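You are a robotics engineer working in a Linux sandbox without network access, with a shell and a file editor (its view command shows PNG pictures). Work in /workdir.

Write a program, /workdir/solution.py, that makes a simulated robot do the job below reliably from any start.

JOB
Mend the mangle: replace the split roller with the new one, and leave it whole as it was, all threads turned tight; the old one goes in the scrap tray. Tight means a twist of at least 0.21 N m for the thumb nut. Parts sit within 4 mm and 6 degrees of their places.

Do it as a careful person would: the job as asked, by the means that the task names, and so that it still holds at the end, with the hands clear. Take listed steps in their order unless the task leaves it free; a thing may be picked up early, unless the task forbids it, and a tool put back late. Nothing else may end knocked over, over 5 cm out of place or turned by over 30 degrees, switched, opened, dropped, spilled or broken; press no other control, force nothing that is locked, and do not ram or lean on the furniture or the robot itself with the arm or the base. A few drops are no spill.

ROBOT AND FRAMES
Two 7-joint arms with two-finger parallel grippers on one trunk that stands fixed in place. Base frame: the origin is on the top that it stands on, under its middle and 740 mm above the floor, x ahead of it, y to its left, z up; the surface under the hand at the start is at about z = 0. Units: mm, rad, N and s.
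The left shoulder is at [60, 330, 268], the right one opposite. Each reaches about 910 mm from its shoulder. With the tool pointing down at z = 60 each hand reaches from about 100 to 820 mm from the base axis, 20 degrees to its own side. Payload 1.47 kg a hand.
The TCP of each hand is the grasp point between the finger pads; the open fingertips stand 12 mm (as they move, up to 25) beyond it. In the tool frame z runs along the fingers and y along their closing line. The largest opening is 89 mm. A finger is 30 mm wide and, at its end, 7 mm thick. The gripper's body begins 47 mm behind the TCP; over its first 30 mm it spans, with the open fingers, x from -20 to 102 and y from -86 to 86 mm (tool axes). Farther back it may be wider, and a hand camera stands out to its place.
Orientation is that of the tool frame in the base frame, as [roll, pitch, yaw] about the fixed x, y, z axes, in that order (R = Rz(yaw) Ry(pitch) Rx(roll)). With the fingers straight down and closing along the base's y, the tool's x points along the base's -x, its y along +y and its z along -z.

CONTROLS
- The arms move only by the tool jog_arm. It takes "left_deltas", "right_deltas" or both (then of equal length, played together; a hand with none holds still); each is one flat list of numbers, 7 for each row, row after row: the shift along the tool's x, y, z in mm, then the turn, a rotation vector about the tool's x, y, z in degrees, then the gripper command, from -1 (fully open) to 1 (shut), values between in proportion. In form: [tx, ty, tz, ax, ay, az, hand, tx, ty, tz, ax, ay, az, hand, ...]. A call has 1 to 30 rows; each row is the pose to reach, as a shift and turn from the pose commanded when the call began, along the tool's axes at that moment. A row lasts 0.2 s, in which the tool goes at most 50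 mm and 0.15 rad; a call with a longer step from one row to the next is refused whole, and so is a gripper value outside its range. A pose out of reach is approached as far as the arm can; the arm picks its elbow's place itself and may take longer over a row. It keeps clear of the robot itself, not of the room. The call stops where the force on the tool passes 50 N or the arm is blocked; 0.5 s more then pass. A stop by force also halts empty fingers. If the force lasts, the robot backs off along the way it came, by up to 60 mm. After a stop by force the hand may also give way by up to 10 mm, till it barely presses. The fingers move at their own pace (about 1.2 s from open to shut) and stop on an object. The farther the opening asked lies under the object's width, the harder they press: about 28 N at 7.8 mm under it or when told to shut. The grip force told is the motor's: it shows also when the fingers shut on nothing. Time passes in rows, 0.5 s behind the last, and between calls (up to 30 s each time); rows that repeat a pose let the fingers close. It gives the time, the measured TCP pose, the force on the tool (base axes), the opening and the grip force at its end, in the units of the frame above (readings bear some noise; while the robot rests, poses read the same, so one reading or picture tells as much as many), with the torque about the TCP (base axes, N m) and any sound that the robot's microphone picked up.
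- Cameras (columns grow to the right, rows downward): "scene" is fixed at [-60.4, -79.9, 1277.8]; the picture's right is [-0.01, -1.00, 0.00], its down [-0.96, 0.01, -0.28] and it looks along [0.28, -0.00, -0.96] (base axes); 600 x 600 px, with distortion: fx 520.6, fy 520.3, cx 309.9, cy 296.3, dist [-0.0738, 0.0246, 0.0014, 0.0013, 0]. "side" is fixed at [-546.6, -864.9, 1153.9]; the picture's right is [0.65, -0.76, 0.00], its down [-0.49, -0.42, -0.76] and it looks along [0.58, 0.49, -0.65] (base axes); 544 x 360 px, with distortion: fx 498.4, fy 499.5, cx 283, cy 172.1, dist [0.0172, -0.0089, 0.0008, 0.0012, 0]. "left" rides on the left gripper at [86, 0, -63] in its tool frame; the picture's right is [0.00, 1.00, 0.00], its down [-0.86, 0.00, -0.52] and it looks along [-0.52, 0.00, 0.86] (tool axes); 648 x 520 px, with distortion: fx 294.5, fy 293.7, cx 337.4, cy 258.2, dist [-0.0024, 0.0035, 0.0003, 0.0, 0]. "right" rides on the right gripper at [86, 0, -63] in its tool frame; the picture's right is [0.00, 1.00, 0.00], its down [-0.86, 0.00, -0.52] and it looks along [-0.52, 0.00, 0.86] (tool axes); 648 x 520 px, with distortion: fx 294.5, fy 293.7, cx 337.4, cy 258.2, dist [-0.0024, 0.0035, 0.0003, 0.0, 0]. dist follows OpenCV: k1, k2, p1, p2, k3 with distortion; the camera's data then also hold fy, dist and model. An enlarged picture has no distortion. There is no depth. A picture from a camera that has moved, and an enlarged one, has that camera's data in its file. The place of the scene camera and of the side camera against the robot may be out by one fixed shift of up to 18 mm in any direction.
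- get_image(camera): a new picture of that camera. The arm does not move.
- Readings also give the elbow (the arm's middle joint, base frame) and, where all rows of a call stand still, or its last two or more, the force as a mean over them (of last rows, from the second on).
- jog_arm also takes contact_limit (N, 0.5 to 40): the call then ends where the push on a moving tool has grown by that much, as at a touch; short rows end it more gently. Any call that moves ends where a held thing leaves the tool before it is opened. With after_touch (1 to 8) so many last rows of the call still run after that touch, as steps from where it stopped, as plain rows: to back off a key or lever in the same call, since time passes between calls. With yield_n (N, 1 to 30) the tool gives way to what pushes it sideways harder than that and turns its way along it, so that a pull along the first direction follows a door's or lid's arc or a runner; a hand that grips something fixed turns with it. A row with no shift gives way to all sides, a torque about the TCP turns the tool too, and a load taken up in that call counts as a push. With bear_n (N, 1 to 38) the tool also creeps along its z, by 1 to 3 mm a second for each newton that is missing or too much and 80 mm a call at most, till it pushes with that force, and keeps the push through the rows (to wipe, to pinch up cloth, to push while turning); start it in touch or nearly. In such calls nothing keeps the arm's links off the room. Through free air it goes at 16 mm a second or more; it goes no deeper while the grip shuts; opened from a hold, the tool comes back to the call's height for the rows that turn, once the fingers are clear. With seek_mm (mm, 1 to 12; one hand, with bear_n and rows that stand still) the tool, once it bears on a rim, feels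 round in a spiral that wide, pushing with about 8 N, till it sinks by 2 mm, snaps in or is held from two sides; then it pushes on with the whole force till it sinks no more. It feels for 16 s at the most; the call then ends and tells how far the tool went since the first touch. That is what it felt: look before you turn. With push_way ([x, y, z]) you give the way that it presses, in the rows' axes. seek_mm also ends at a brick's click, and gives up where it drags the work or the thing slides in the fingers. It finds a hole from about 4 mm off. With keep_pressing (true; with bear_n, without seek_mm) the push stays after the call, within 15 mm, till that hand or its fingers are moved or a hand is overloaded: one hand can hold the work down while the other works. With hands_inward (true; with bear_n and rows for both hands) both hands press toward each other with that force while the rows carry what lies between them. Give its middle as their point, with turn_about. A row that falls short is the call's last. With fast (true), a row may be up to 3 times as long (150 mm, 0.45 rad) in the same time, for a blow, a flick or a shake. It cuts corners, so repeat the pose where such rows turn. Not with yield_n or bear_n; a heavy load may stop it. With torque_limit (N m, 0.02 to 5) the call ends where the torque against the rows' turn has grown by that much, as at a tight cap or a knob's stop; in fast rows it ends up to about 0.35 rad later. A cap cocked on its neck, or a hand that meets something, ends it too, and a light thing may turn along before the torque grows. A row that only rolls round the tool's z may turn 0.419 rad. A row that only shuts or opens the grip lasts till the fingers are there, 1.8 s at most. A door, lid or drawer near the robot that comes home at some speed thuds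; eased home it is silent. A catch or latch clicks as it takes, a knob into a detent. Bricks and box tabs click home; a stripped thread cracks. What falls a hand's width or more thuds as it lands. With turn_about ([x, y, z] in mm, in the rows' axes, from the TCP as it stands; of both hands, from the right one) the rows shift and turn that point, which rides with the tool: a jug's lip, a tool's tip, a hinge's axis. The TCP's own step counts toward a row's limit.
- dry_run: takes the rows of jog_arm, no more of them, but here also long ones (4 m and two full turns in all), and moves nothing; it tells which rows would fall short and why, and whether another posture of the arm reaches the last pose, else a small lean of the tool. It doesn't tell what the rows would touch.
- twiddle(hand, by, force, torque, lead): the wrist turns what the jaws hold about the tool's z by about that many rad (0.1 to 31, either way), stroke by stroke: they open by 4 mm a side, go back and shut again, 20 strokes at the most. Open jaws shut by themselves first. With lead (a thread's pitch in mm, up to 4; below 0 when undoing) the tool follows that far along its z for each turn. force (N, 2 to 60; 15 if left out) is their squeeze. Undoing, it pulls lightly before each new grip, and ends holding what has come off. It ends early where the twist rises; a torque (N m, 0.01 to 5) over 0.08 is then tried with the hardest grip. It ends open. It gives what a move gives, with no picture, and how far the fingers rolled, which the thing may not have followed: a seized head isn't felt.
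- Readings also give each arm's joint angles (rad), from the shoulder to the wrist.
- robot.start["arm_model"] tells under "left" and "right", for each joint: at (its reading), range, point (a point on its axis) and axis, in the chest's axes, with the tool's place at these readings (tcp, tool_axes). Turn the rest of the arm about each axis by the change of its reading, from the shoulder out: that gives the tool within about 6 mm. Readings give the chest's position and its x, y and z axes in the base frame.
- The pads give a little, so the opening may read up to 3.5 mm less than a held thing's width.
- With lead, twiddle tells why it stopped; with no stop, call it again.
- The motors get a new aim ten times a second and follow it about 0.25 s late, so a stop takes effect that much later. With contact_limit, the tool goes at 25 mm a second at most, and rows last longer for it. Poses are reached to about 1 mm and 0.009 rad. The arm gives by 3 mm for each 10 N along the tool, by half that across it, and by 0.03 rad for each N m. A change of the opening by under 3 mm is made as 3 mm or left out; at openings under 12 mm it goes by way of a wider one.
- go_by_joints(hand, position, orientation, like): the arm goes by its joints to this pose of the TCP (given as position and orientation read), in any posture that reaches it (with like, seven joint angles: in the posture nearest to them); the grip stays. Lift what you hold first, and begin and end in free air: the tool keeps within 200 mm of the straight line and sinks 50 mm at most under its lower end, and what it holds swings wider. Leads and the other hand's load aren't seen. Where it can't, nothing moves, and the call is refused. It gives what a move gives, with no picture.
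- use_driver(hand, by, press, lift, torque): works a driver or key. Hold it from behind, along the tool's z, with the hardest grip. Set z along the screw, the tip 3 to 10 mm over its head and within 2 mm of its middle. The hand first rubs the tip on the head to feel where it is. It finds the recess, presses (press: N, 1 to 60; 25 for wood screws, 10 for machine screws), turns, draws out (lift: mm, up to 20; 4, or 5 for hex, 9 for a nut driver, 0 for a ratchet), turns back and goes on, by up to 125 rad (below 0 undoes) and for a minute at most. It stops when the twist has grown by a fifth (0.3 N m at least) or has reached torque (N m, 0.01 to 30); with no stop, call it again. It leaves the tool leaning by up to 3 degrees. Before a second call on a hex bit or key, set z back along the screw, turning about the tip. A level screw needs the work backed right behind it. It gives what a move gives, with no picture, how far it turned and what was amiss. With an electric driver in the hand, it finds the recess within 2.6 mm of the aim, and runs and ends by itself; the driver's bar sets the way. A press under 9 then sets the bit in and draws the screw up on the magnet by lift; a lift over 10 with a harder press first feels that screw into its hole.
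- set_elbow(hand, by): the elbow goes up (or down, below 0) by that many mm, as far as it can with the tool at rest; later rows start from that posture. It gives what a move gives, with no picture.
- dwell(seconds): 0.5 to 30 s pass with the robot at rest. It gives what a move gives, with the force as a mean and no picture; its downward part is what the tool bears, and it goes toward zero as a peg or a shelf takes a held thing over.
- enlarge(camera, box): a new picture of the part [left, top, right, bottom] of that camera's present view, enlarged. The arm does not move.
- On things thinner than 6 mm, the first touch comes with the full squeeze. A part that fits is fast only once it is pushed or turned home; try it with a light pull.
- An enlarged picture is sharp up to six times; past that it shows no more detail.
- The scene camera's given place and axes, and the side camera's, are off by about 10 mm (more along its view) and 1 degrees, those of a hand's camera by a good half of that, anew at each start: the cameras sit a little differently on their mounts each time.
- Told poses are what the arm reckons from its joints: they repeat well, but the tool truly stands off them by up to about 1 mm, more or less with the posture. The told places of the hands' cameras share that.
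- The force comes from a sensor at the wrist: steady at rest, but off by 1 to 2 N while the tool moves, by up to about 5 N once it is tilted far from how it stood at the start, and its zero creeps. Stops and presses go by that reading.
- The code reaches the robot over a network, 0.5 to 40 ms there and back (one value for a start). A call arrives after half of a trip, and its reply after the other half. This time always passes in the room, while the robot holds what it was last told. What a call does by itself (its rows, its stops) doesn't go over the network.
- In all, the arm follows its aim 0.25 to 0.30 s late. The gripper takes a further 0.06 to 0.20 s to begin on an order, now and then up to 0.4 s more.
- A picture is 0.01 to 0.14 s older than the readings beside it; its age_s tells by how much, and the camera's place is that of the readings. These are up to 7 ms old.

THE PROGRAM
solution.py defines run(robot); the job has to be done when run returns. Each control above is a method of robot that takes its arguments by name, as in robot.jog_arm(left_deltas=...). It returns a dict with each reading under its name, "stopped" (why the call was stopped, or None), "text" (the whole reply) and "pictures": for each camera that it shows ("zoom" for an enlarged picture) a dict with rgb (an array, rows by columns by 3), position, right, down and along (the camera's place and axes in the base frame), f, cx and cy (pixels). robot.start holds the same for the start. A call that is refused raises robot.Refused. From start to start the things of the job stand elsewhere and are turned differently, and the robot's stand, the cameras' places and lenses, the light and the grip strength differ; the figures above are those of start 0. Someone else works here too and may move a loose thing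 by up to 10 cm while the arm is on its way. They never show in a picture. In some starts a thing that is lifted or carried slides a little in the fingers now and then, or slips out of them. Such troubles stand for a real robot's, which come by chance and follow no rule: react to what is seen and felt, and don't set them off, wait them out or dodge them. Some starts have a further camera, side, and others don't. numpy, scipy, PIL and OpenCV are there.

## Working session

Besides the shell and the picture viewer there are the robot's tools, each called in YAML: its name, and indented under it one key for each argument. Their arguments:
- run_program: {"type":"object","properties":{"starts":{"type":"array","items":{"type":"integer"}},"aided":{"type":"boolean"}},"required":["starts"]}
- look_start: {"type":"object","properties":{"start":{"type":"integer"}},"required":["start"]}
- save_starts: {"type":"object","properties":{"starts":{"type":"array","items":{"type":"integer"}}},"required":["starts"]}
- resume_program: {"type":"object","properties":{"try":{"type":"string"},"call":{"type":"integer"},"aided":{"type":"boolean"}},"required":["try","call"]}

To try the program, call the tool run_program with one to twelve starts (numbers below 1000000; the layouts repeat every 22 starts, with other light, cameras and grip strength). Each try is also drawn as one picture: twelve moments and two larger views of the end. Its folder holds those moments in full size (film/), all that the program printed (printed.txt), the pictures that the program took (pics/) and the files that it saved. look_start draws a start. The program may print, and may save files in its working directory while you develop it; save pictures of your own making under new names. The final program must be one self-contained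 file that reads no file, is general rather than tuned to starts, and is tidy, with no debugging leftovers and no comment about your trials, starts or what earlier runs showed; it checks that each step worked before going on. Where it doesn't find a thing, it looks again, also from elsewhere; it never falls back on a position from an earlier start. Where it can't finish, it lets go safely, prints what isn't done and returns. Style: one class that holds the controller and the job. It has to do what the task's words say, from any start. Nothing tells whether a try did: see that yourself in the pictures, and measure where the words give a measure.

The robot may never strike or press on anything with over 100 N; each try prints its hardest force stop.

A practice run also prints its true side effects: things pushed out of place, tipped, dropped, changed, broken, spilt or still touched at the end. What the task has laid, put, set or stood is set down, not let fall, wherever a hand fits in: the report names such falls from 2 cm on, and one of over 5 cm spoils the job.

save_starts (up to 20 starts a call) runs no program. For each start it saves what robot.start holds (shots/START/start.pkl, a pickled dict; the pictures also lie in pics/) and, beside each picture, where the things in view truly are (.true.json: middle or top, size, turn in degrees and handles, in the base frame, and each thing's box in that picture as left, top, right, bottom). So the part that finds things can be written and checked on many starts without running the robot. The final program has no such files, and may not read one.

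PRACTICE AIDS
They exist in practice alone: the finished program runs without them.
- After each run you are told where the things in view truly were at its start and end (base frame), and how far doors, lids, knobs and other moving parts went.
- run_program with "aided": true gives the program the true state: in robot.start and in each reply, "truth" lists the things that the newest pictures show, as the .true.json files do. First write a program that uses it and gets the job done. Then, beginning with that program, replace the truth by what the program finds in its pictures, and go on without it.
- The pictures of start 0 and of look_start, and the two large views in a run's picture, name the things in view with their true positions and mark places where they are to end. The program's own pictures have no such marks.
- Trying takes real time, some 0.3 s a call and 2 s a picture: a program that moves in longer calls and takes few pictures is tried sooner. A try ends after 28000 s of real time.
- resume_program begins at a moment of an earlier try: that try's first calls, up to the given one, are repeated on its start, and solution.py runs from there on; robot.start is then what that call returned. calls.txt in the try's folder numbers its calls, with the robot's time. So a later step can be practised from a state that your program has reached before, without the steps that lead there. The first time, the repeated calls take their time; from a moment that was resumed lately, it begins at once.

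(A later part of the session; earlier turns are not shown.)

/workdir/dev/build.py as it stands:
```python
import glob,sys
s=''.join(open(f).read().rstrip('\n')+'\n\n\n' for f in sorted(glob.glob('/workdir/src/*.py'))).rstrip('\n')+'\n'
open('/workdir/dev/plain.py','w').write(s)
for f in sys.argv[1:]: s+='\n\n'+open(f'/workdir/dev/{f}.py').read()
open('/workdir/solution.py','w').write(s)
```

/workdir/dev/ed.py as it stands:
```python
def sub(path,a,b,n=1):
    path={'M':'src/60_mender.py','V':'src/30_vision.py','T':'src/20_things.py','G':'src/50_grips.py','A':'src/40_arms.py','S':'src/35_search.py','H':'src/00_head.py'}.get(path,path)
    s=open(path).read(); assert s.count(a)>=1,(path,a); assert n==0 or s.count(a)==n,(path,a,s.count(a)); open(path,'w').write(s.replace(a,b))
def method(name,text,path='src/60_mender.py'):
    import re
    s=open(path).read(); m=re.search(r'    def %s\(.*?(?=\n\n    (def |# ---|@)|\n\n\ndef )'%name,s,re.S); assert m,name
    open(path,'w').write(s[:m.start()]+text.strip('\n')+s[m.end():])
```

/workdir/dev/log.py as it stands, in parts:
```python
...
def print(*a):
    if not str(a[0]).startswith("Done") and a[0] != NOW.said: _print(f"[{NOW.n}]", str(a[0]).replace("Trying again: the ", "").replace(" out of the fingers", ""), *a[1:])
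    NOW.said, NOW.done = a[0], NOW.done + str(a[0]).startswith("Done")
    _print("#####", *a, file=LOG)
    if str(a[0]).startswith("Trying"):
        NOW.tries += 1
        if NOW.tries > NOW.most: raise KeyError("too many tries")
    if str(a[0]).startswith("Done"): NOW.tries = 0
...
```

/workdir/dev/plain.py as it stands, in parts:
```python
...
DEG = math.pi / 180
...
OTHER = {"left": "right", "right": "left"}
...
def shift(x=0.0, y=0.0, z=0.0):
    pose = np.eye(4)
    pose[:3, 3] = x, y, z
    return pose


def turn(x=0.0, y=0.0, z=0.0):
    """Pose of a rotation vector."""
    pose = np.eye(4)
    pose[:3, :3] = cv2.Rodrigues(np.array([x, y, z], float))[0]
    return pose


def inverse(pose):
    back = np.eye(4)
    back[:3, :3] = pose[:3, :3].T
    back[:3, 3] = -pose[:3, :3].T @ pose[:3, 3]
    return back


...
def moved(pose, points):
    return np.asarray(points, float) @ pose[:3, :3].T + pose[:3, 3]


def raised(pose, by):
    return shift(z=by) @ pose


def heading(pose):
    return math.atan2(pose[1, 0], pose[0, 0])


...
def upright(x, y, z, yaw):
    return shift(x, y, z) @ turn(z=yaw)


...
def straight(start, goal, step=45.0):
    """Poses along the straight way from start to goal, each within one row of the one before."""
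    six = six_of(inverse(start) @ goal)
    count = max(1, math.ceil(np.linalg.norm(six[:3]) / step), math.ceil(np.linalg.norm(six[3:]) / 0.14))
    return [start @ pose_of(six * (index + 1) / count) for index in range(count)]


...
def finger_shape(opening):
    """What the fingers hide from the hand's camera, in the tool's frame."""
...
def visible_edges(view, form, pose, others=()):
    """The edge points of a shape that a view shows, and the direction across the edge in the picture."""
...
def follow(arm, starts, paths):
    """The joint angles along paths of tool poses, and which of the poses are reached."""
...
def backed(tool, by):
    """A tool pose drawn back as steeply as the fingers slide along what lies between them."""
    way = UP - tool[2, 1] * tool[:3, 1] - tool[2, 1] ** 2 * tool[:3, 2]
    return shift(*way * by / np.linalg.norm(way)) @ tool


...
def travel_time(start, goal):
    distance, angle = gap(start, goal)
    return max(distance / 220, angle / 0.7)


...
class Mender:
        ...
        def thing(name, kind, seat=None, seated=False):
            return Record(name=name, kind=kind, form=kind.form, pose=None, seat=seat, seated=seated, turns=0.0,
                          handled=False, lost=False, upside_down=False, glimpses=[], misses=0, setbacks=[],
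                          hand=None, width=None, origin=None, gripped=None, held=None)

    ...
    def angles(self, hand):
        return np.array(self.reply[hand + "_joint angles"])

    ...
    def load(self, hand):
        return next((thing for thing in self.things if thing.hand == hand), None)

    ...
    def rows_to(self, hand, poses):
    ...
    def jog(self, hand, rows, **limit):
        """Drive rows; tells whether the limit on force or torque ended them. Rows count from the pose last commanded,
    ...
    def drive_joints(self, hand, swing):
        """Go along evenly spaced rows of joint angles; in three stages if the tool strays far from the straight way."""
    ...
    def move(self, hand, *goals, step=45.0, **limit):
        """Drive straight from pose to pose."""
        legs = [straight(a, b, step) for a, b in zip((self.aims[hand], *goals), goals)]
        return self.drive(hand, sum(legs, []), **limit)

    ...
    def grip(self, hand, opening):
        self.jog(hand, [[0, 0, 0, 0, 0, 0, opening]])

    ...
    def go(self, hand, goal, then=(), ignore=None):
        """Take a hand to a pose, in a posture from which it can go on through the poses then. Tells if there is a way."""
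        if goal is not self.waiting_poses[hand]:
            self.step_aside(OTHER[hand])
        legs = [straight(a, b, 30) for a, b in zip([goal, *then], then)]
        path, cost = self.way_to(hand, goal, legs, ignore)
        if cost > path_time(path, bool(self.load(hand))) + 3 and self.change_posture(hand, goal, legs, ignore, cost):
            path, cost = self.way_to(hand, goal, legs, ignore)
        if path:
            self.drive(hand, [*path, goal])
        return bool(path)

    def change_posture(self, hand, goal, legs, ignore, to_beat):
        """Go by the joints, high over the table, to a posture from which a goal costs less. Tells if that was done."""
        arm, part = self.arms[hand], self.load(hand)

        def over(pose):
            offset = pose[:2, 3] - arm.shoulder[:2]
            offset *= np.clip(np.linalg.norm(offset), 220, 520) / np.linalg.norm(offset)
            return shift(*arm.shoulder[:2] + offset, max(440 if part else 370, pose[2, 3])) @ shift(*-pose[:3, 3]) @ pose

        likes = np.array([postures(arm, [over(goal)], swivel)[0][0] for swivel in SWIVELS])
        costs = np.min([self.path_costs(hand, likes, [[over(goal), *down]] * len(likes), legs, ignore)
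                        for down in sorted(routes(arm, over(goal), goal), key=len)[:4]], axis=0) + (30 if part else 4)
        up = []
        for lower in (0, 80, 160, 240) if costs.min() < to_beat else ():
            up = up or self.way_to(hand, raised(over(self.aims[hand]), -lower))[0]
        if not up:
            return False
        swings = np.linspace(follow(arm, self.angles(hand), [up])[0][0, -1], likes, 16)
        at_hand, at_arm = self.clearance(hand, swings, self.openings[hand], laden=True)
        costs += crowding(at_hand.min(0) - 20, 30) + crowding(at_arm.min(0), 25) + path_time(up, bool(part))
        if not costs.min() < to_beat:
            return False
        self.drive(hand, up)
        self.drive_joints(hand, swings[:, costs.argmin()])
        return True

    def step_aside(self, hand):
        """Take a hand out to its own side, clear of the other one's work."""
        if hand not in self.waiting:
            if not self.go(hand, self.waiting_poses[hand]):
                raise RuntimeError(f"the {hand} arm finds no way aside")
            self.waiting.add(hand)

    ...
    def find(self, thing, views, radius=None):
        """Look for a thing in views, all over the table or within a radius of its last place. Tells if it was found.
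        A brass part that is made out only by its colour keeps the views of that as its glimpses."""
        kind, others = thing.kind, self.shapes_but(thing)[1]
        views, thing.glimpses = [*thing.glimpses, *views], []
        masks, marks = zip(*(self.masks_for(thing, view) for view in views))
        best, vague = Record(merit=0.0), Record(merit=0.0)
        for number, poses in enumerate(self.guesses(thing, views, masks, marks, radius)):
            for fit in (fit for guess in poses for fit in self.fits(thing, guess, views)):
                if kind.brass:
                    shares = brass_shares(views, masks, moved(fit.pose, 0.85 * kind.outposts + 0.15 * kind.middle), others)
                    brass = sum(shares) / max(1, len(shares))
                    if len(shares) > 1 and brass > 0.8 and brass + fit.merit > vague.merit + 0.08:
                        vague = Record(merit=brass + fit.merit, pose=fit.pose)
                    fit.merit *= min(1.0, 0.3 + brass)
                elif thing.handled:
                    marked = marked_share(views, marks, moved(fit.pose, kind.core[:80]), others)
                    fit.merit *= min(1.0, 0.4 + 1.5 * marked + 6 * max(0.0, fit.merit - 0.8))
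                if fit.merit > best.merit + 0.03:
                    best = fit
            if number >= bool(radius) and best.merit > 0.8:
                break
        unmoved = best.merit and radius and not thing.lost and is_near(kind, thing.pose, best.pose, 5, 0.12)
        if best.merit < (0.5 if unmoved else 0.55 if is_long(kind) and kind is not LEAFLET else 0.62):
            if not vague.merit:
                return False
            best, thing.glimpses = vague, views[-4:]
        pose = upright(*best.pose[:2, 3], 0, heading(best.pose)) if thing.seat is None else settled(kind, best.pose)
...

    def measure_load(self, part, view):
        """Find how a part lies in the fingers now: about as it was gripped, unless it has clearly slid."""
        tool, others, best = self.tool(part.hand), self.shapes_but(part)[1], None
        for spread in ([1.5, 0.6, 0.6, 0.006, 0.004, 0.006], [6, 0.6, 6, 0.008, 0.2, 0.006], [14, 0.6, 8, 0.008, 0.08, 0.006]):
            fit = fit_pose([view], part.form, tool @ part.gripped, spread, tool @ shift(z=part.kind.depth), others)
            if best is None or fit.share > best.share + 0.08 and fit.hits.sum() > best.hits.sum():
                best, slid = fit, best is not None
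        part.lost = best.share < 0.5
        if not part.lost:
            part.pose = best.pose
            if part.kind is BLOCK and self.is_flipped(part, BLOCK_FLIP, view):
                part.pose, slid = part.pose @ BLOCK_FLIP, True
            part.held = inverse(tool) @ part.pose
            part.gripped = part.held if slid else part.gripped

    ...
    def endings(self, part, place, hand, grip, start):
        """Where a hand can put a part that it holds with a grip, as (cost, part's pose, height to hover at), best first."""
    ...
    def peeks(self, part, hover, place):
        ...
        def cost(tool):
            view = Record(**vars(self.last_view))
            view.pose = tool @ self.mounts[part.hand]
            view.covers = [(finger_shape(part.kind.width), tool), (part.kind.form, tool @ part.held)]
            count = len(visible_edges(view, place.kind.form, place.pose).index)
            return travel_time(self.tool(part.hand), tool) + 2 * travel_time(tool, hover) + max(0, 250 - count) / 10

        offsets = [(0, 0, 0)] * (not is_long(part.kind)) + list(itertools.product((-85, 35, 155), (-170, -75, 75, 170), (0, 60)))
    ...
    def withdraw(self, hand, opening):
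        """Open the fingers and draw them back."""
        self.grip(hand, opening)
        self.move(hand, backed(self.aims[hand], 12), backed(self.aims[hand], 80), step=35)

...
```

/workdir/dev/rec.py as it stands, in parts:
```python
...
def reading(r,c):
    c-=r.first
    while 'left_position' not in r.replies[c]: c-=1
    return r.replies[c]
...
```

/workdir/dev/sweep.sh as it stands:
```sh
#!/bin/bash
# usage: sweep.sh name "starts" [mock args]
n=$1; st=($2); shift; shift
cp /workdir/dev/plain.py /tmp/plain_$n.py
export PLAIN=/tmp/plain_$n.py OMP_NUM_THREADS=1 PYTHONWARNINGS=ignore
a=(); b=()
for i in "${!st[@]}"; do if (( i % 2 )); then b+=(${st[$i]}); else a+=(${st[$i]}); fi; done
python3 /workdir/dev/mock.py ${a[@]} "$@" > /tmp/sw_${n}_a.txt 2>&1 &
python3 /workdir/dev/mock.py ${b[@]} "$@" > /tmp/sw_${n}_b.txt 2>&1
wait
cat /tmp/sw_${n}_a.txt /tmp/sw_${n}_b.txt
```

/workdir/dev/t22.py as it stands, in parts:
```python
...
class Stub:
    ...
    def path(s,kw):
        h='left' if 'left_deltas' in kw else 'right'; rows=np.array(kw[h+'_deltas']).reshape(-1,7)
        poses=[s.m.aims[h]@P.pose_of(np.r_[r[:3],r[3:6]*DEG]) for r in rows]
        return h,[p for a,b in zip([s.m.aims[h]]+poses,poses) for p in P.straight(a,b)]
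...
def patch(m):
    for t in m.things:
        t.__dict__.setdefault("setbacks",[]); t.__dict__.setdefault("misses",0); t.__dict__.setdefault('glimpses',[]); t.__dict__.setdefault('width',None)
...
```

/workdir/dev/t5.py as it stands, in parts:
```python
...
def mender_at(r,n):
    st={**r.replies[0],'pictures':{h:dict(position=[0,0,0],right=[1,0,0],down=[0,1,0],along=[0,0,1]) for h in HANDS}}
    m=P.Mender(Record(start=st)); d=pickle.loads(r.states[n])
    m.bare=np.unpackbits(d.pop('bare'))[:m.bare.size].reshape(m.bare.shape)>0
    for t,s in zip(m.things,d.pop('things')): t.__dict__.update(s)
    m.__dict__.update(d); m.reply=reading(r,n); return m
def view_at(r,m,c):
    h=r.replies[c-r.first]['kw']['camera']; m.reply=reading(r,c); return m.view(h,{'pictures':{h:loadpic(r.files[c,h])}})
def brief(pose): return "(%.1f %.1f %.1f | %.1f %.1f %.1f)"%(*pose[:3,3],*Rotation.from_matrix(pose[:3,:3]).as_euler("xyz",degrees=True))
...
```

```bash
cd /workdir && cat > /tmp/e1.py <<'E'
import sys; sys.path.insert(0,'dev')
from ed import sub
sub('M','''            self.step_aside(OTHER[hand])
        legs = [straight''','''            self.step_aside(OTHER[hand])
        self.bend_elbow(hand)
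        legs = [straight''')
sub('M','''    def change_posture(self, hand, goal, legs, ignore, to_beat):''','''    def bend_elbow(self, hand):
        """Draw in an arm that is stretched, by a short and level step towards its shoulder."""
        arm = self.arms[hand]
        if self.angles(hand)[3] < arm.limits[0, 3]:
            inward = arm.shoulder[:2] - self.aims[hand][:2, 3]
            self.move(hand, shift(*25 * inward / np.linalg.norm(inward)) @ self.aims[hand], step=5, contact_limit=5)

    def change_posture(self, hand, goal, legs, ignore, to_beat):''')
sub('M','''        """Open the fingers and draw them back."""
        self.grip(hand, opening)
        self.move(hand, backed(self.aims[hand], 12), backed(self.aims[hand], 80), step=35)''','''        """Open the fingers and draw them back, as far as the arm reaches."""
        self.grip(hand, opening)
        self.jog(hand, self.rows_to(hand, [backed(self.aims[hand], by) for by in (12, 46, 80)]))''')
sub('M','''        best, vague = Record(merit=0.0), Record(merit=0.0)''','''        best, vague = Record(merit=0.0), Record(merit=0.0)''')
sub('M','''                if fit.merit > best.merit + 0.03:
                    best = fit''','''                if fit.merit > best.merit + 0.03 and (thing.handled or best.merit < 0.8 or fit.hits.sum() > best.hits.sum()):
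                    best = fit''')
E
python3 /tmp/e1.py && python3 dev/build.py && cat dev/t22.py | head -70
```

```text
import sys,warnings; warnings.simplefilter('ignore'); sys.path.insert(0,'/workdir/dev')
from t5 import *
class Stub:
    class Refused(Exception): pass
    def __init__(s,m,verbose=True): s.m=m; s.verbose=verbose; s.t=0; m.robot=s
    def put(s,h,q,pose):
        r=dict(s.m.reply); r[h+'_joint angles']=list(q); r[h+'_position']=list(pose[:3,3]); r[h+'_orientation']=list(Rotation.from_matrix(pose[:3,:3]).as_euler('xyz')); r['stopped']=None; r['text']=''; return r
    def path(s,kw):
        h='left' if 'left_deltas' in kw else 'right'; rows=np.array(kw[h+'_deltas']).reshape(-1,7)
        poses=[s.m.aims[h]@P.pose_of(np.r_[r[:3],r[3:6]*DEG]) for r in rows]
        return h,[p for a,b in zip([s.m.aims[h]]+poses,poses) for p in P.straight(a,b)]
    def dry_run(s,**kw):
        h,path=s.path(kw); return dict(text='ok' if P.follow(s.m.arms[h],s.m.angles(h),[path])[1].all() else 'fall short')
    def jog_arm(s,**kw):
        h,path=s.path(kw); a,ok=P.follow(s.m.arms[h],s.m.angles(h),[path]); s.t+=0.2*len(path)+0.5
        if s.verbose: print('    jog',h,len(path),brief(path[-1]),a[0,-1].round(2),ok.all())
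        return s.put(h,a[0,-1],path[-1])
    def go_by_joints(s,hand,position,orientation,like):
        arm=s.m.arms[hand]; tools=P.link_poses(arm,np.linspace(s.m.angles(hand),like,20))[:,6]@arm.tool; p=tools[:,:3,3]; u=(p[-1]-p[0]); L=np.linalg.norm(u); u/=L
        dev=np.linalg.norm(p-p[0]-np.clip((p-p[0])@u,0,L)[:,None]*u,axis=1).max(); s.t+=4
        if s.verbose: print('    joints',hand,brief(tools[-1]),np.round(like,2),'dev %.0f sink %.0f'%(dev,min(p[0,2],p[-1,2])-p[:,2].min()))
        return s.put(hand,like,tools[-1])
def patch(m):
    for t in m.things:
        t.__dict__.setdefault("setbacks",[]); t.__dict__.setdefault("misses",0); t.__dict__.setdefault('glimpses',[]); t.__dict__.setdefault('width',None)
if __name__=='__main__':
    r=load('037_start148')
    for n in (460,464,451,435):
        m=mender_at(r,n); patch(m); Stub(m); m.last_view=view_at(r,m,458); m.reply=reading(r,n); part=m.things[5]; print(n,part.name,part.hand)
        t=time.time()
        if part.hand:
            grip=P.inverse(part.held)
            for _,end,hover in m.endings(part,m.frame,'left',grip,m.tool('left'))[:8]:
                chain=[P.raised(end@grip,hover),end@grip]
                if any(m.go('left',st,chain,part) for st in m.peeks(part,chain[0],m.frame)): print('went'); break
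        else: print(m.go('left',m.waiting_poses['left']))
        print('%.1fs'%(time.time()-t))
```

```bash
cd /workdir && cat > /tmp/d3.py <<'E'
import sys; sys.path.insert(0,'/workdir/dev')
from t22 import *
r=load('039_start170')
m=mender_at(r,437); patch(m); s=Stub(m)
# the stub's follow starts at a singular posture, so start it from a neighbouring solution
h='left'; arm=m.arms[h]
inward=arm.shoulder[:2]-m.aims[h][:2,3]; g=P.shift(*25*inward/np.linalg.norm(inward))@m.aims[h]
print(P.follow(arm,m.angles(h),[P.straight(m.aims[h],g,5)]))
print(m.go('left',m.waiting_poses['left']))
for c in (168,171,174,182):
    m=mender_at(r,c-1); patch(m); v=view_at(r,m,c); m.tray.pose=upright(141,47,0,85.3*DEG); print(m.find(m.tray,[v],150),brief(m.tray.pose))
    m.tray.pose=upright(144.6,68,0,85.3*DEG); print('   from alias',m.find(m.tray,[v],150),brief(m.tray.pose))
    for d in (-90,-50,50,90):
        m.tray.pose=upright(143,45,0,85.3*DEG)@shift(d,0,0); print('   from',d,m.find(m.tray,[v],150),brief(m.tray.pose))
E
python3 /tmp/d3.py
```

```text
[array([[[ 0.6 ,  1.08,  0.46,  0.17, -0.42,  1.91, -2.38],
        [ 0.62,  1.12,  0.45,  0.08, -0.43,  1.95, -2.39],
        [ 0.64,  1.15,  0.44,  0.02, -0.43,  1.98, -2.4 ],
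        [ 0.66,  1.17,  0.44, -0.04, -0.44,  2.01, -2.41],
        [ 0.67,  1.19,  0.43, -0.09, -0.44,  2.03, -2.42],
        [ 0.69,  1.21,  0.43, -0.14, -0.45,  2.05, -2.43]]]), array([[False, False, False, False, False, False]])]
    jog left 6 (572.5 -47.5 299.5 | -179.7 -0.2 -175.2) [ 0.69  1.21  0.43 -0.14 -0.45  2.05 -2.43] False
False
True (143.1 46.2 0.0 | 0.0 0.0 85.2)
   from alias True (144.9 68.8 0.0 | 0.0 0.0 85.3)
   from -90 True (135.6 -42.2 0.0 | 0.0 0.0 85.2)
   from -50 True (138.0 -14.5 0.0 | 0.0 0.0 85.2)
   from 50 True (145.0 69.0 0.0 | 0.0 0.0 85.3)
   from 90 True (142.9 46.2 0.0 | 0.0 0.0 85.3)
True (143.2 44.8 0.0 | 0.0 0.0 85.3)
   from alias True (143.3 44.8 0.0 | 0.0 0.0 85.3)
   from -90 True (143.3 44.9 0.0 | 0.0 0.0 85.3)
   from -50 True (138.5 -12.7 0.0 | 0.0 0.0 85.3)
   from 50 True (143.1 45.2 0.0 | 0.0 0.0 85.3)
   from 90 True (143.0 44.9 0.0 | 0.0 0.0 85.3)
True (143.6 45.9 0.0 | 0.0 0.0 85.2)
   from alias True (145.2 68.1 0.0 | 0.0 0.0 85.2)
   from -90 True (135.3 -47.7 0.0 | 0.0 0.0 85.2)
   from -50 True (138.4 -11.9 0.0 | 0.0 0.0 85.2)
   from 50 True (145.3 68.3 0.0 | 0.0 0.0 85.2)
   from 90 True (143.6 45.9 0.0 | 0.0 0.0 85.2)
True (143.2 45.9 0.0 | 0.0 0.0 85.2)
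   from alias True (145.1 68.5 0.0 | 0.0 0.0 85.3)
   from -90 True (135.9 -39.8 0.0 | 0.0 0.0 85.3)
   from -50 True (138.1 -15.1 0.0 | 0.0 0.0 85.3)
   from 50 True (145.2 68.7 0.0 | 0.0 0.0 85.3)
   from 90 True (143.1 45.9 0.0 | 0.0 0.0 85.3)
```

```bash
cd /workdir && cat > /tmp/d4.py <<'E'
import sys; sys.path.insert(0,'/workdir/dev')
from t22 import *
import glob,re
for name in ('039_start170','039_start160','039_start161','039_start165'):
    r=load(name)
    c=[f['n'] for f in r.fits if f['name']=='ROLLER' and f['who']=='measure_load'][0]
    m=mender_at(r,c-3); patch(m); m.last_view=view_at(r,m,c); m.reply=reading(r,c-3); part=m.old; place=m.tray
    grip=P.inverse(part.held); _,end,hv=m.endings(part,place,part.hand,grip,m.tool(part.hand))[0]; hover=P.raised(end@grip,hv)
    print(name,c,brief(hover))
    out=[]
    for off in itertools.product((-85, 35, 155), (-170, -75, 75, 170), (0, 60)):
        tool=shift(*moved(turn(z=heading(hover)), off)) @ hover
        view = Record(**vars(m.last_view)); view.pose = tool @ m.mounts[part.hand]
        view.covers = [(finger_shape(part.kind.width), tool), (part.kind.form, tool @ part.held)]
        e=visible_edges(view, place.kind.form, place.pose)
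        x=moved(inverse(place.pose),e.points)[:,0]
        out.append((round(P.travel_time(m.tool(part.hand), tool) + 2 * P.travel_time(tool, hover),1),off,len(e.index),int((x>150).sum()),int((x<-150).sum())))
    for o in sorted(out)[:24]: print('   ',*o) if name.endswith('170') else None
    print('   chosen',sorted(out,key=lambda o:o[0]+max(0,250-o[2])/10)[0])
E
python3 /tmp/d4.py; grep -h "find scrap tray" runs/03[4-9]*/log.txt | grep "True 150" | python3 -c "
import sys,re,math
n=0
for l in sys.stdin:
    a=re.findall(r'\(([-0-9.]+) ([-0-9.]+) ',l); d=math.dist(map(float,a[0]) and [float(x) for x in a[0]],[float(x) for x in a[1]]); n+=1
    if d>8: print(l[:150].strip())
print(n)"
```

```text
039_start170 168 (140.7 47.9 168.0 | 180.0 0.0 85.4)
    2.5 (35, -75, 0) 230 16 0
    2.7 (35, -75, 60) 277 35 1
    2.8 (-85, -75, 0) 199 0 50
    2.9 (-85, -75, 60) 192 0 35
    2.9 (35, 75, 0) 221 11 0
    3.0 (35, 75, 60) 272 31 0
    3.1 (-85, 75, 0) 196 0 47
    3.1 (-85, 75, 60) 188 0 31
    3.4 (35, -170, 0) 426 34 57
    3.4 (35, -170, 60) 578 80 80
    3.5 (-85, -170, 0) 281 0 79
    3.5 (155, -75, 0) 168 38 14
    3.5 (155, -75, 60) 176 27 0
    3.6 (-85, -170, 60) 354 0 80
    3.9 (155, -170, 0) 362 60 2
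    3.9 (155, -170, 60) 408 60 5
    4.0 (155, 75, 0) 0 0 0
    4.0 (155, 75, 60) 0 0 0
    4.1 (35, 170, 0) 317 10 4
    4.2 (-85, 170, 0) 45 0 0
    4.2 (-85, 170, 60) 270 0 80
    4.2 (35, 170, 60) 459 77 15
    4.9 (155, 170, 0) 303 21 0
    4.9 (155, 170, 60) 332 15 0
   chosen (np.float64(2.7), (35, -75, 60), 277, 35, 1)
039_start160 165 (143.0 52.6 168.0 | 180.0 0.0 -84.9)
   chosen (np.float64(2.6), (35, -75, 0), 299, 0, 60)
039_start161 157 (339.8 276.7 168.0 | 180.0 0.0 17.3)
   chosen (np.float64(3.0), (35, -75, 0), 308, 67, 0)
039_start165 162 (366.4 516.3 168.0 | 180.0 0.0 7.4)
   chosen (np.float64(3.8), (35, -75, 0), 268, 51, 0)
find scrap tray True 150 [181] (398.8 510.9 0.0 | 0.0 0.0 173.3) was (368.4 518.7 0.0 | 0.0 0.0 173.9) shares [0.7, 0.68, 0.65]
find scrap tray True 150 [184] (368.6 514.9 0.0 | 0.0 0.0 173.1) was (398.8 510.9 0.0 | 0.0 0.0 173.3) shares [0.73, 0.68, 0.67]
find scrap tray True 150 [168] (144.6 68.2 0.0 | 0.0 0.0 85.3) was (140.7 47.9 0.0 | 0.0 0.0 85.4) shares [0.92, 0.9, 0.89]
find scrap tray True 150 [171] (143.3 44.8 0.0 | 0.0 0.0 85.3) was (144.6 68.2 0.0 | 0.0 0.0 85.3) shares [0.92, 0.91, 0.83]
find scrap tray True 150 [174] (145.2 68.1 0.0 | 0.0 0.0 85.2) was (143.3 44.8 0.0 | 0.0 0.0 85.3) shares [0.92, 0.91, 0.88]
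find scrap tray True 150 [177] (143.2 44.7 0.0 | 0.0 0.0 85.3) was (145.2 68.1 0.0 | 0.0 0.0 85.2) shares [0.89, 0.81, 0.72]
find scrap tray True 150 [182] (144.7 67.7 0.0 | 0.0 0.0 85.2) was (143.2 44.7 0.0 | 0.0 0.0 85.3) shares [0.9, 0.86, 0.85]
find scrap tray True 150 [185] (143.1 44.1 0.0 | 0.0 0.0 85.2) was (144.7 67.7 0.0 | 0.0 0.0 85.2) shares [0.91, 0.9, 0.89]
find scrap tray True 150 [188] (144.4 67.6 0.0 | 0.0 0.0 85.2) was (143.1 44.1 0.0 | 0.0 0.0 85.2) shares [0.92, 0.89, 0.78]
find scrap tray True 150 [191] (143.4 44.6 0.0 | 0.0 0.0 85.4) was (144.4 67.6 0.0 | 0.0 0.0 85.2) shares [0.88, 0.87, 0.79]
53
```

```bash
cd /workdir && cat > /tmp/e2.py <<'E'
import sys; sys.path.insert(0,'dev')
from ed import sub
sub('M','''        arm = self.arms[hand]
        if self.angles(hand)[3] < arm.limits[0, 3]:
            inward = arm.shoulder[:2] - self.aims[hand][:2, 3]
            self.move(hand, shift(*25 * inward / np.linalg.norm(inward)) @ self.aims[hand], step=5, contact_limit=5)
''','''        arm, angles = self.arms[hand], self.angles(hand)
        if angles[3] < arm.limits[0, 3] - 0.08:
            inward = arm.shoulder[:2] - self.aims[hand][:2, 3]
            goal = shift(*25 * inward / np.linalg.norm(inward)) @ self.aims[hand]
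            bent = follow(arm, np.r_[angles[:3], 0.9, angles[4:]], [[goal] * 3])[0][0, -1]
            self.drive_joints(hand, np.linspace(angles, bent, 4))
''')
sub('M','''        self.jog(hand, self.rows_to(hand, [backed(self.aims[hand], by) for by in (12, 46, 80)]))''',
'''        way = [backed(self.aims[hand], by) for by in (12, 35, 58, 80)]
        reached = follow(self.arms[hand], self.angles(hand), [way])[1][0]
        self.jog(hand, self.rows_to(hand, way[:max(2, reached.cumprod().sum())]))''')
sub('M','''            count = len(visible_edges(view, place.kind.form, place.pose).index)
            return travel_time(self.tool(part.hand), tool) + 2 * travel_time(tool, hover) + max(0, 250 - count) / 10
''','''            missing = (500 if place is self.tray else 250) - len(visible_edges(view, place.kind.form, place.pose).index)
            return travel_time(self.tool(part.hand), tool) + 2 * travel_time(tool, hover) + max(0, missing) / 10
''')
E
python3 /tmp/e2.py && python3 dev/build.py && cat > /tmp/d3.py <<'E'
import sys; sys.path.insert(0,'/workdir/dev')
from t22 import *
r=load('039_start170')
m=mender_at(r,437); patch(m); s=Stub(m)
print(m.go('left',m.waiting_poses['left']))
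m=mender_at(r,433); patch(m); s=Stub(m); m.things[4].hand=None
m.withdraw('left',42)
print(m.go('left',m.waiting_poses['left']))
E
python3 /tmp/d3.py; awk 'length>130' dev/plain.py
```

```text
    joints left (572.5 -47.5 299.5 | -179.7 -0.2 -175.2) [ 0.39  0.68  0.47  0.93 -0.29  1.59 -2.3 ] dev 4 sink 0
    jog left 30 (335.6 561.6 450.0 | -180.0 -0.0 60.7) [-0.45 -0.32 -0.19  1.72 -0.06  1.74  0.42] True
    jog left 6 (249.9 580.0 450.0 | -180.0 0.0 100.0) [-0.63 -0.47 -0.19  1.83 -0.09  1.77  0.93] True
True
    jog left 1 (593.7 -63.6 245.0 | -179.9 -0.3 -174.9) [ 0.4   0.81  0.5   0.89 -0.35  1.52 -2.28] True
    jog left 2 (593.6 -63.6 280.0 | -179.9 -0.3 -174.9) [ 0.46  0.86  0.48  0.67 -0.36  1.67 -2.3 ] True
    jog left 30 (338.5 564.0 450.0 | -180.0 -0.0 60.7) [-0.5  -0.31 -0.15  1.71 -0.05  1.74  0.41] True
    jog left 6 (249.9 580.0 450.0 | 180.0 0.0 100.0) [-0.67 -0.47 -0.16  1.83 -0.07  1.77  0.91] True
True
```

```bash
cd /workdir && timeout 560 dev/sweep.sh a "6 16 12 10" && python3 dev/build.py log
```

```text
== start 6: bad [] notes 0 sim 604 cpu 27 calls 356 pics 56 real 47 expo 162 high 0 J 0
   !! call 196 t 336 left link 6 hits new by 1.9
   !! call 196 t 336 left link 6 hits new by 2.0
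   !! call 196 t 336 left link 6 hits new by 2.2
== start 12: bad [] notes 3 sim 609 cpu 32 calls 363 pics 53 real 52 expo 158 high 0 J 0
== start 16: bad [] notes 0 sim 634 cpu 28 calls 362 pics 54 real 48 expo 161 high 0 J 0
== start 10: bad [] notes 0 sim 603 cpu 29 calls 345 pics 53 real 48 expo 158 high 0 J 0
```

run_program:
  starts: [170,172,173,174,175,176,177,178,179,180,181,182]

```text
start 170: the program ran to its end; ended at 761 s after 434 calls; force stops 0; side effects: none; picture: runs/040_start170/film.png
truly, at the start (base frame, mm): mangle frame middle [482.0, -114.0, 117.0], turned 15.0 degrees; crank roller middle [512.0, -106.0, 64.0], turned 15.0 degrees; new roller middle [850.0, 50.0, 34.0], turned 90.0 degrees; bearing block middle [366.0, -144.0, 160.0], turned -165.0 degrees; bearing block middle [599.0, -84.0, 160.0], turned 15.0 degrees; leaf spring middle [482.0, -114.0, 190.0], turned 15.0 degrees; top bar middle [482.0, -114.0, 210.0], turned 15.0 degrees; thumb nut middle [371.0, -164.0, 227.0], turned 15.0 degrees; thumb nut middle [593.0, -64.0, 227.0], turned 15.0 degrees; split roller middle [482.0, -114.0, 129.0], turned 15.0 degrees; scrap top [143.0, 45.0, 4.0], turned -5.0 degrees
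truly, at the end (base frame, mm): mangle frame middle [482.0, -114.0, 117.0], turned 14.0 degrees; crank roller middle [512.0, -106.0, 64.0], turned 14.0 degrees; new roller middle [483.0, -114.0, 129.0], turned 14.0 degrees; bearing block middle [366.0, -144.0, 160.0], turned -165.0 degrees; bearing block middle [599.0, -84.0, 160.0], turned 14.0 degrees; leaf spring middle [483.0, -114.0, 190.0], turned 14.0 degrees; top bar middle [482.0, -114.0, 210.0], turned 15.0 degrees; thumb nut middle [371.0, -164.0, 227.0], turned 95.0 degrees; thumb nut middle [593.0, -63.0, 227.0], turned 66.0 degrees; split roller middle [143.0, 46.0, 26.0], turned 85.0 degrees; scrap top [143.0, 46.0, 4.0], turned -5.0 degrees
[340] first thumb nut has slipped.
[434] steps 14/14 cpu 31

start 172: the program ran to its end; ended at 712 s after 424 calls; force stops 0; side effects: none; picture: runs/040_start172/film.png
truly, at the start (base frame, mm): mangle frame middle [187.0, -98.0, 117.0], turned -81.0 degrees; crank roller middle [192.0, -129.0, 64.0], turned -81.0 degrees; new roller middle [235.0, -461.0, 29.0], turned -94.0 degrees; bearing block middle [168.0, 20.0, 160.0], turned 99.0 degrees; bearing block middle [206.0, -217.0, 160.0], turned -81.0 degrees; top bar middle [187.0, -98.0, 210.0], turned -81.0 degrees; thumb nut middle [147.0, 17.0, 227.0], turned -81.0 degrees; thumb nut middle [226.0, -214.0, 227.0], turned -81.0 degrees; split roller middle [187.0, -98.0, 129.0], turned -81.0 degrees; scrap top [312.0, 268.0, 4.0], turned -112.0 degrees
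truly, at the end (base frame, mm): mangle frame middle [187.0, -98.0, 117.0], turned -81.0 degrees; crank roller middle [192.0, -129.0, 64.0], turned -81.0 degrees; new roller middle [187.0, -99.0, 129.0], turned -81.0 degrees; bearing block middle [168.0, 20.0, 161.0], turned 99.0 degrees; bearing block middle [205.0, -218.0, 161.0], turned -81.0 degrees; leaf spring middle [186.0, -98.0, 190.0], turned -81.0 degrees; top bar middle [187.0, -99.0, 210.0], turned -81.0 degrees; thumb nut middle [147.0, 17.0, 227.0], turned -95.0 degrees; thumb nut middle [226.0, -214.0, 227.0], turned 22.0 degrees; split roller middle [311.0, 268.0, 26.0], turned -22.0 degrees; scrap top [312.0, 268.0, 4.0], turned -112.0 degrees
[102] top bar has slipped.
[201] fingers met something on their way to the new roller.
[283] leaf spring has slipped.
[376] first thumb nut has slipped.
[424] steps 14/14 cpu 48

start 173: the program ran to its end; ended at 206 s after 131 calls; force stops 0; side effects: none; picture: runs/040_start173/film.png
truly, at the start (base frame, mm): mangle frame middle [192.0, -105.0, 117.0], turned -71.0 degrees; crank roller middle [202.0, -135.0, 64.0], turned -71.0 degrees; new roller middle [300.0, -500.0, 34.0], turned 0.0 degrees; bearing block middle [154.0, 9.0, 160.0], turned 109.0 degrees; bearing block middle [231.0, -219.0, 160.0], turned -71.0 degrees; leaf spring middle [192.0, -105.0, 190.0], turned -71.0 degrees; top bar middle [192.0, -105.0, 210.0], turned -71.0 degrees; thumb nut middle [134.0, 2.0, 227.0], turned -71.0 degrees; thumb nut middle [250.0, -213.0, 227.0], turned -71.0 degrees; split roller middle [192.0, -105.0, 129.0], turned -71.0 degrees; scrap top [310.0, 217.0, 4.0], turned -101.0 degrees; mangle leaflet middle [567.0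, -556.0, 133.0], turned -90.0 degrees
truly, at the end (base frame, mm): mangle frame middle [192.0, -105.0, 117.0], turned -71.0 degrees; crank roller middle [202.0, -135.0, 64.0], turned -71.0 degrees; new roller middle [300.0, -500.0, 34.0], turned 0.0 degrees; bearing block middle [154.0, 9.0, 160.0], turned 109.0 degrees; bearing block middle [231.0, -219.0, 160.0], turned -71.0 degrees; leaf spring middle [192.0, -105.0, 190.0], turned -71.0 degrees; top bar middle [192.0, -105.0, 210.0], turned -71.0 degrees; thumb nut middle [161.0, 86.0, 15.0], turned 4.0 degrees; thumb nut middle [250.0, -213.0, 227.0], turned -71.0 degrees; split roller middle [192.0, -105.0, 129.0], turned -71.0 degrees; scrap top [310.0, 217.0, 4.0], turned -101.0 degrees
[50] first thumb nut has slipped.
[71] Trying again: no hand gets to the first thumb nut.
[131] ABORT KeyError: 'too many tries'
[131] steps 0/14 cpu 57

start 174: the program ran to its end; ended at 666 s after 350 calls; force stops 0; side effects: none; picture: runs/040_start174/film.png
truly, at the start (base frame, mm): mangle frame middle [185.0, 13.0, 117.0], turned -98.0 degrees; crank roller middle [181.0, -18.0, 64.0], turned -98.0 degrees; new roller middle [300.0, -400.0, 34.0], turned 0.0 degrees; bearing block middle [201.0, 132.0, 160.0], turned 82.0 degrees; bearing block middle [169.0, -106.0, 160.0], turned -98.0 degrees; leaf spring middle [185.0, 13.0, 190.0], turned -98.0 degrees; top bar middle [185.0, 13.0, 210.0], turned -98.0 degrees; thumb nut middle [180.0, 135.0, 227.0], turned -98.0 degrees; thumb nut middle [190.0, -109.0, 227.0], turned -98.0 degrees; split roller middle [185.0, 13.0, 129.0], turned -98.0 degrees; scrap top [312.0, 276.0, 4.0], turned -100.0 degrees
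truly, at the end (base frame, mm): mangle frame middle [185.0, 13.0, 117.0], turned -98.0 degrees; crank roller middle [181.0, -18.0, 64.0], turned -98.0 degrees; new roller middle [184.0, 13.0, 129.0], turned 83.0 degrees; bearing block middle [168.0, -106.0, 160.0], turned -98.0 degrees; leaf spring middle [185.0, 13.0, 190.0], turned -98.0 degrees; top bar middle [184.0, 13.0, 210.0], turned -98.0 degrees; thumb nut middle [180.0, 135.0, 227.0], turned -88.0 degrees; thumb nut middle [190.0, -109.0, 227.0], turned -26.0 degrees; split roller middle [312.0, 276.0, 26.0], turned -9.0 degrees; scrap top [313.0, 276.0, 4.0], turned -100.0 degrees
[350] steps 14/14 cpu 34

start 175: the program ran to its end; ended at 714 s after 367 calls; force stops 0; side effects: none; picture: runs/040_start175/film.png
truly, at the start (base frame, mm): mangle frame middle [175.0, 18.0, 117.0], turned -84.0 degrees; crank roller middle [178.0, -13.0, 64.0], turned -84.0 degrees; new roller middle [300.0, -300.0, 34.0], turned 0.0 degrees; bearing block middle [163.0, 138.0, 160.0], turned 96.0 degrees; bearing block middle [187.0, -101.0, 160.0], turned -84.0 degrees; top bar middle [175.0, 18.0, 210.0], turned -84.0 degrees; thumb nut middle [142.0, 136.0, 227.0], turned -84.0 degrees; thumb nut middle [208.0, -99.0, 227.0], turned -84.0 degrees; split roller middle [175.0, 18.0, 129.0], turned -84.0 degrees; scrap top [294.0, 456.0, 4.0], turned -97.0 degrees
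truly, at the end (base frame, mm): mangle frame middle [175.0, 18.0, 117.0], turned -84.0 degrees; crank roller middle [178.0, -13.0, 64.0], turned -84.0 degrees; new roller middle [175.0, 19.0, 129.0], turned -84.0 degrees; bearing block middle [163.0, 138.0, 160.0], turned 96.0 degrees; bearing block middle [188.0, -102.0, 160.0], turned -84.0 degrees; leaf spring middle [175.0, 20.0, 189.0], turned 96.0 degrees; top bar middle [175.0, 19.0, 210.0], turned -85.0 degrees; thumb nut middle [142.0, 136.0, 227.0], turned -29.0 degrees; thumb nut middle [208.0, -99.0, 227.0], turned -93.0 degrees; split roller middle [294.0, 457.0, 26.0], turned -7.0 degrees; scrap top [294.0, 456.0, 4.0], turned -97.0 degrees
[107] leaf spring has slipped.
[367] steps 14/14 cpu 31

start 176: the program ran to its end; ended at 693 s after 354 calls; force stops 0; side effects: none; picture: runs/040_start176/film.png
truly, at the start (base frame, mm): mangle frame middle [151.0, 39.0, 117.0], turned -86.0 degrees; crank roller middle [153.0, 9.0, 64.0], turned -86.0 degrees; new roller middle [300.0, -400.0, 34.0], turned 0.0 degrees; bearing block middle [158.0, -80.0, 160.0], turned -86.0 degrees; top bar middle [151.0, 39.0, 210.0], turned -86.0 degrees; thumb nut middle [122.0, 158.0, 227.0], turned -86.0 degrees; thumb nut middle [179.0, -79.0, 227.0], turned -86.0 degrees; split roller middle [151.0, 39.0, 129.0], turned -86.0 degrees; scrap top [345.0, 371.0, 4.0], turned -96.0 degrees
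truly, at the end (base frame, mm): mangle frame middle [151.0, 40.0, 117.0], turned -86.0 degrees; crank roller middle [152.0, 9.0, 64.0], turned -86.0 degrees; new roller middle [151.0, 39.0, 129.0], turned 94.0 degrees; bearing block middle [158.0, -81.0, 160.0], turned -86.0 degrees; top bar middle [151.0, 39.0, 210.0], turned -86.0 degrees; thumb nut middle [122.0, 158.0, 227.0], turned -25.0 degrees; thumb nut middle [179.0, -79.0, 227.0], turned -42.0 degrees; split roller middle [344.0, 370.0, 26.0], turned -5.0 degrees; scrap top [345.0, 371.0, 4.0], turned -96.0 degrees
[354] steps 14/14 cpu 30

start 177: the program ran to its end; ended at 857 s after 501 calls; force stops 0; side effects: none; picture: runs/040_start177/film.png
truly, at the start (base frame, mm): mangle frame middle [237.0, 245.0, 117.0], turned -83.0 degrees; crank roller middle [241.0, 215.0, 64.0], turned -83.0 degrees; new roller middle [273.0, -229.0, 30.0], turned -72.0 degrees; bearing block middle [222.0, 364.0, 160.0], turned 97.0 degrees; bearing block middle [253.0, 126.0, 160.0], turned -83.0 degrees; top bar middle [237.0, 245.0, 210.0], turned -83.0 degrees; thumb nut middle [201.0, 362.0, 227.0], turned -83.0 degrees; thumb nut middle [273.0, 129.0, 227.0], turned -83.0 degrees; split roller middle [237.0, 245.0, 129.0], turned -83.0 degrees; scrap top [370.0, 516.0, 4.0], turned -97.0 degrees
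truly, at the end (base frame, mm): mangle frame middle [237.0, 245.0, 117.0], turned -83.0 degrees; crank roller middle [241.0, 214.0, 64.0], turned -83.0 degrees; new roller middle [237.0, 245.0, 129.0], turned -83.0 degrees; bearing block middle [222.0, 365.0, 160.0], turned 97.0 degrees; bearing block middle [252.0, 126.0, 160.0], turned -83.0 degrees; leaf spring middle [237.0, 245.0, 190.0], turned -83.0 degrees; top bar middle [238.0, 245.0, 210.0], turned -83.0 degrees; thumb nut middle [201.0, 362.0, 227.0], turned -11.0 degrees; thumb nut middle [273.0, 129.0, 227.0], turned -72.0 degrees; split roller middle [371.0, 515.0, 26.0], turned -7.0 degrees; scrap top [370.0, 516.0, 4.0], turned -97.0 degrees
[186] Trying again: something else came up with the new roller.
[321] second thumb nut has slipped.
[397] left hand has no room to turn the first thumb nut.
[501] steps 14/14 cpu 38

start 178: the program ran to its end; ended at 708 s after 360 calls; force stops 0; side effects: none; picture: runs/040_start178/film.png
truly, at the start (base frame, mm): mangle frame middle [227.0, 246.0, 117.0], turned -100.0 degrees; crank roller middle [221.0, 215.0, 64.0], turned -100.0 degrees; new roller middle [350.0, -250.0, 34.0], turned 0.0 degrees; bearing block middle [248.0, 364.0, 160.0], turned 80.0 degrees; bearing block middle [206.0, 127.0, 160.0], turned -100.0 degrees; leaf spring middle [227.0, 246.0, 190.0], turned -100.0 degrees; top bar middle [227.0, 246.0, 210.0], turned -100.0 degrees; thumb nut middle [227.0, 367.0, 227.0], turned -100.0 degrees; thumb nut middle [227.0, 124.0, 227.0], turned -100.0 degrees; split roller middle [227.0, 246.0, 129.0], turned -100.0 degrees; scrap top [365.0, 474.0, 4.0], turned -91.0 degrees
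truly, at the end (base frame, mm): mangle frame middle [227.0, 246.0, 117.0], turned -100.0 degrees; crank roller middle [221.0, 215.0, 64.0], turned -100.0 degrees; new roller middle [227.0, 246.0, 129.0], turned 80.0 degrees; bearing block middle [248.0, 364.0, 160.0], turned 80.0 degrees; bearing block middle [206.0, 128.0, 160.0], turned -100.0 degrees; leaf spring middle [227.0, 246.0, 190.0], turned -100.0 degrees; top bar middle [227.0, 246.0, 210.0], turned -100.0 degrees; thumb nut middle [227.0, 367.0, 227.0], turned -137.0 degrees; thumb nut middle [227.0, 124.0, 227.0], turned -89.0 degrees; split roller middle [365.0, 473.0, 26.0], turned -1.0 degrees; scrap top [365.0, 474.0, 4.0], turned -91.0 degrees
[360] steps 14/14 cpu 34

start 179: the program ran to its end; ended at 739 s after 395 calls; force stops 0; side effects: none; picture: runs/040_start179/film.png
truly, at the start (base frame, mm): mangle frame middle [190.0, 4.0, 117.0], turned -98.0 degrees; crank roller middle [185.0, -26.0, 64.0], turned -98.0 degrees; new roller middle [300.0, -300.0, 34.0], turned 0.0 degrees; bearing block middle [207.0, 123.0, 160.0], turned 82.0 degrees; bearing block middle [172.0, -115.0, 160.0], turned -98.0 degrees; leaf spring middle [190.0, 4.0, 190.0], turned -98.0 degrees; top bar middle [190.0, 4.0, 210.0], turned -98.0 degrees; thumb nut middle [186.0, 126.0, 227.0], turned -98.0 degrees; thumb nut middle [193.0, -117.0, 227.0], turned -98.0 degrees; split roller middle [190.0, 4.0, 129.0], turned -98.0 degrees; scrap top [308.0, 412.0, 4.0], turned -71.0 degrees
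truly, at the end (base frame, mm): mangle frame middle [190.0, 4.0, 117.0], turned -98.0 degrees; crank roller middle [185.0, -26.0, 64.0], turned -98.0 degrees; new roller middle [189.0, 4.0, 129.0], turned 82.0 degrees; bearing block middle [208.0, 124.0, 160.0], turned 82.0 degrees; bearing block middle [172.0, -115.0, 160.0], turned -99.0 degrees; leaf spring middle [190.0, 4.0, 189.0], turned -98.0 degrees; top bar middle [189.0, 4.0, 210.0], turned -98.0 degrees; thumb nut middle [186.0, 126.0, 227.0], turned -95.0 degrees; thumb nut middle [193.0, -117.0, 227.0], turned -126.0 degrees; split roller middle [310.0, 412.0, 26.0], turned 18.0 degrees; scrap top [308.0, 412.0, 4.0], turned -71.0 degrees
[395] steps 14/14 cpu 30

start 180: the program ran to its end; ended at 680 s after 351 calls; force stops 0; side effects: none; picture: runs/040_start180/film.png
truly, at the start (base frame, mm): mangle frame middle [175.0, 55.0, 117.0], turned -92.0 degrees; crank roller middle [174.0, 24.0, 64.0], turned -92.0 degrees; new roller middle [300.0, -300.0, 34.0], turned 0.0 degrees; bearing block middle [179.0, 175.0, 160.0], turned 88.0 degrees; bearing block middle [171.0, -65.0, 160.0], turned -92.0 degrees; leaf spring middle [175.0, 55.0, 190.0], turned -92.0 degrees; top bar middle [175.0, 55.0, 210.0], turned -92.0 degrees; thumb nut middle [158.0, 176.0, 227.0], turned -92.0 degrees; thumb nut middle [192.0, -65.0, 227.0], turned -92.0 degrees; split roller middle [175.0, 55.0, 129.0], turned -92.0 degrees; scrap top [294.0, 433.0, 4.0], turned -70.0 degrees
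truly, at the end (base frame, mm): mangle frame middle [175.0, 55.0, 117.0], turned -92.0 degrees; crank roller middle [174.0, 24.0, 64.0], turned -92.0 degrees; new roller middle [175.0, 55.0, 129.0], turned 88.0 degrees; bearing block middle [179.0, 175.0, 160.0], turned 88.0 degrees; bearing block middle [172.0, -65.0, 160.0], turned -92.0 degrees; leaf spring middle [175.0, 55.0, 190.0], turned -92.0 degrees; top bar middle [175.0, 54.0, 210.0], turned -92.0 degrees; thumb nut middle [158.0, 176.0, 227.0], turned -88.0 degrees; thumb nut middle [192.0, -66.0, 227.0], turned -47.0 degrees; split roller middle [294.0, 434.0, 26.0], turned 21.0 degrees; scrap top [294.0, 433.0, 4.0], turned -70.0 degrees
[351] steps 14/14 cpu 32

start 181: the program ran to its end; ended at 709 s after 366 calls; force stops 0; side effects: none; picture: runs/040_start181/film.png
truly, at the start (base frame, mm): mangle frame middle [168.0, 10.0, 117.0], turned -79.0 degrees; crank roller middle [173.0, -20.0, 64.0], turned -79.0 degrees; new roller middle [216.0, -437.0, 29.0], turned 83.0 degrees; bearing block middle [190.0, -108.0, 160.0], turned -79.0 degrees; leaf spring middle [168.0, 10.0, 190.0], turned -79.0 degrees; top bar middle [168.0, 10.0, 210.0], turned -79.0 degrees; thumb nut middle [125.0, 124.0, 227.0], turned -79.0 degrees; thumb nut middle [211.0, -104.0, 227.0], turned -79.0 degrees; split roller middle [168.0, 10.0, 129.0], turned -79.0 degrees; scrap top [317.0, 306.0, 4.0], turned -106.0 degrees
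truly, at the end (base frame, mm): mangle frame middle [168.0, 10.0, 117.0], turned -79.0 degrees; crank roller middle [173.0, -20.0, 64.0], turned -79.0 degrees; new roller middle [168.0, 11.0, 129.0], turned 101.0 degrees; bearing block middle [145.0, 129.0, 161.0], turned 101.0 degrees; bearing block middle [190.0, -107.0, 161.0], turned -80.0 degrees; leaf spring middle [167.0, 10.0, 190.0], turned -79.0 degrees; top bar middle [167.0, 10.0, 210.0], turned -79.0 degrees; thumb nut middle [125.0, 124.0, 227.0], turned -75.0 degrees; thumb nut middle [211.0, -104.0, 227.0], turned -88.0 degrees; split roller middle [317.0, 307.0, 26.0], turned -16.0 degrees; scrap top [317.0, 306.0, 4.0], turned -106.0 degrees
[366] steps 14/14 cpu 34

start 182: the program ran to its end; ended at 720 s after 394 calls; force stops 0; side effects: none; picture: runs/040_start182/film.png
truly, at the start (base frame, mm): mangle frame middle [396.0, -76.0, 117.0], turned 20.0 degrees; crank roller middle [425.0, -66.0, 64.0], turned 20.0 degrees; new roller middle [850.0, -21.0, 30.0], turned 160.0 degrees; bearing block middle [282.0, -117.0, 160.0], turned -160.0 degrees; bearing block middle [509.0, -35.0, 160.0], turned 20.0 degrees; leaf spring middle [396.0, -76.0, 190.0], turned 20.0 degrees; top bar middle [396.0, -76.0, 210.0], turned 20.0 degrees; thumb nut middle [290.0, -136.0, 227.0], turned 20.0 degrees; thumb nut middle [501.0, -16.0, 227.0], turned 20.0 degrees; split roller middle [396.0, -76.0, 129.0], turned 20.0 degrees; scrap top [143.0, 51.0, 4.0], turned 5.0 degrees
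truly, at the end (base frame, mm): mangle frame middle [396.0, -76.0, 117.0], turned 20.0 degrees; crank roller middle [425.0, -66.0, 64.0], turned 20.0 degrees; new roller middle [395.0, -76.0, 129.0], turned -160.0 degrees; bearing block middle [282.0, -116.0, 160.0], turned -160.0 degrees; bearing block middle [509.0, -35.0, 160.0], turned 20.0 degrees; leaf spring middle [397.0, -76.0, 189.0], turned 20.0 degrees; top bar middle [396.0, -76.0, 210.0], turned 20.0 degrees; thumb nut middle [290.0, -136.0, 227.0], turned -16.0 degrees; thumb nut middle [501.0, -16.0, 227.0], turned 34.0 degrees; split roller middle [142.0, 51.0, 26.0], turned 95.0 degrees; scrap top [143.0, 51.0, 4.0], turned 5.0 degrees
[278] top bar isn't between the fingers.
[394] steps 14/14 cpu 37
```

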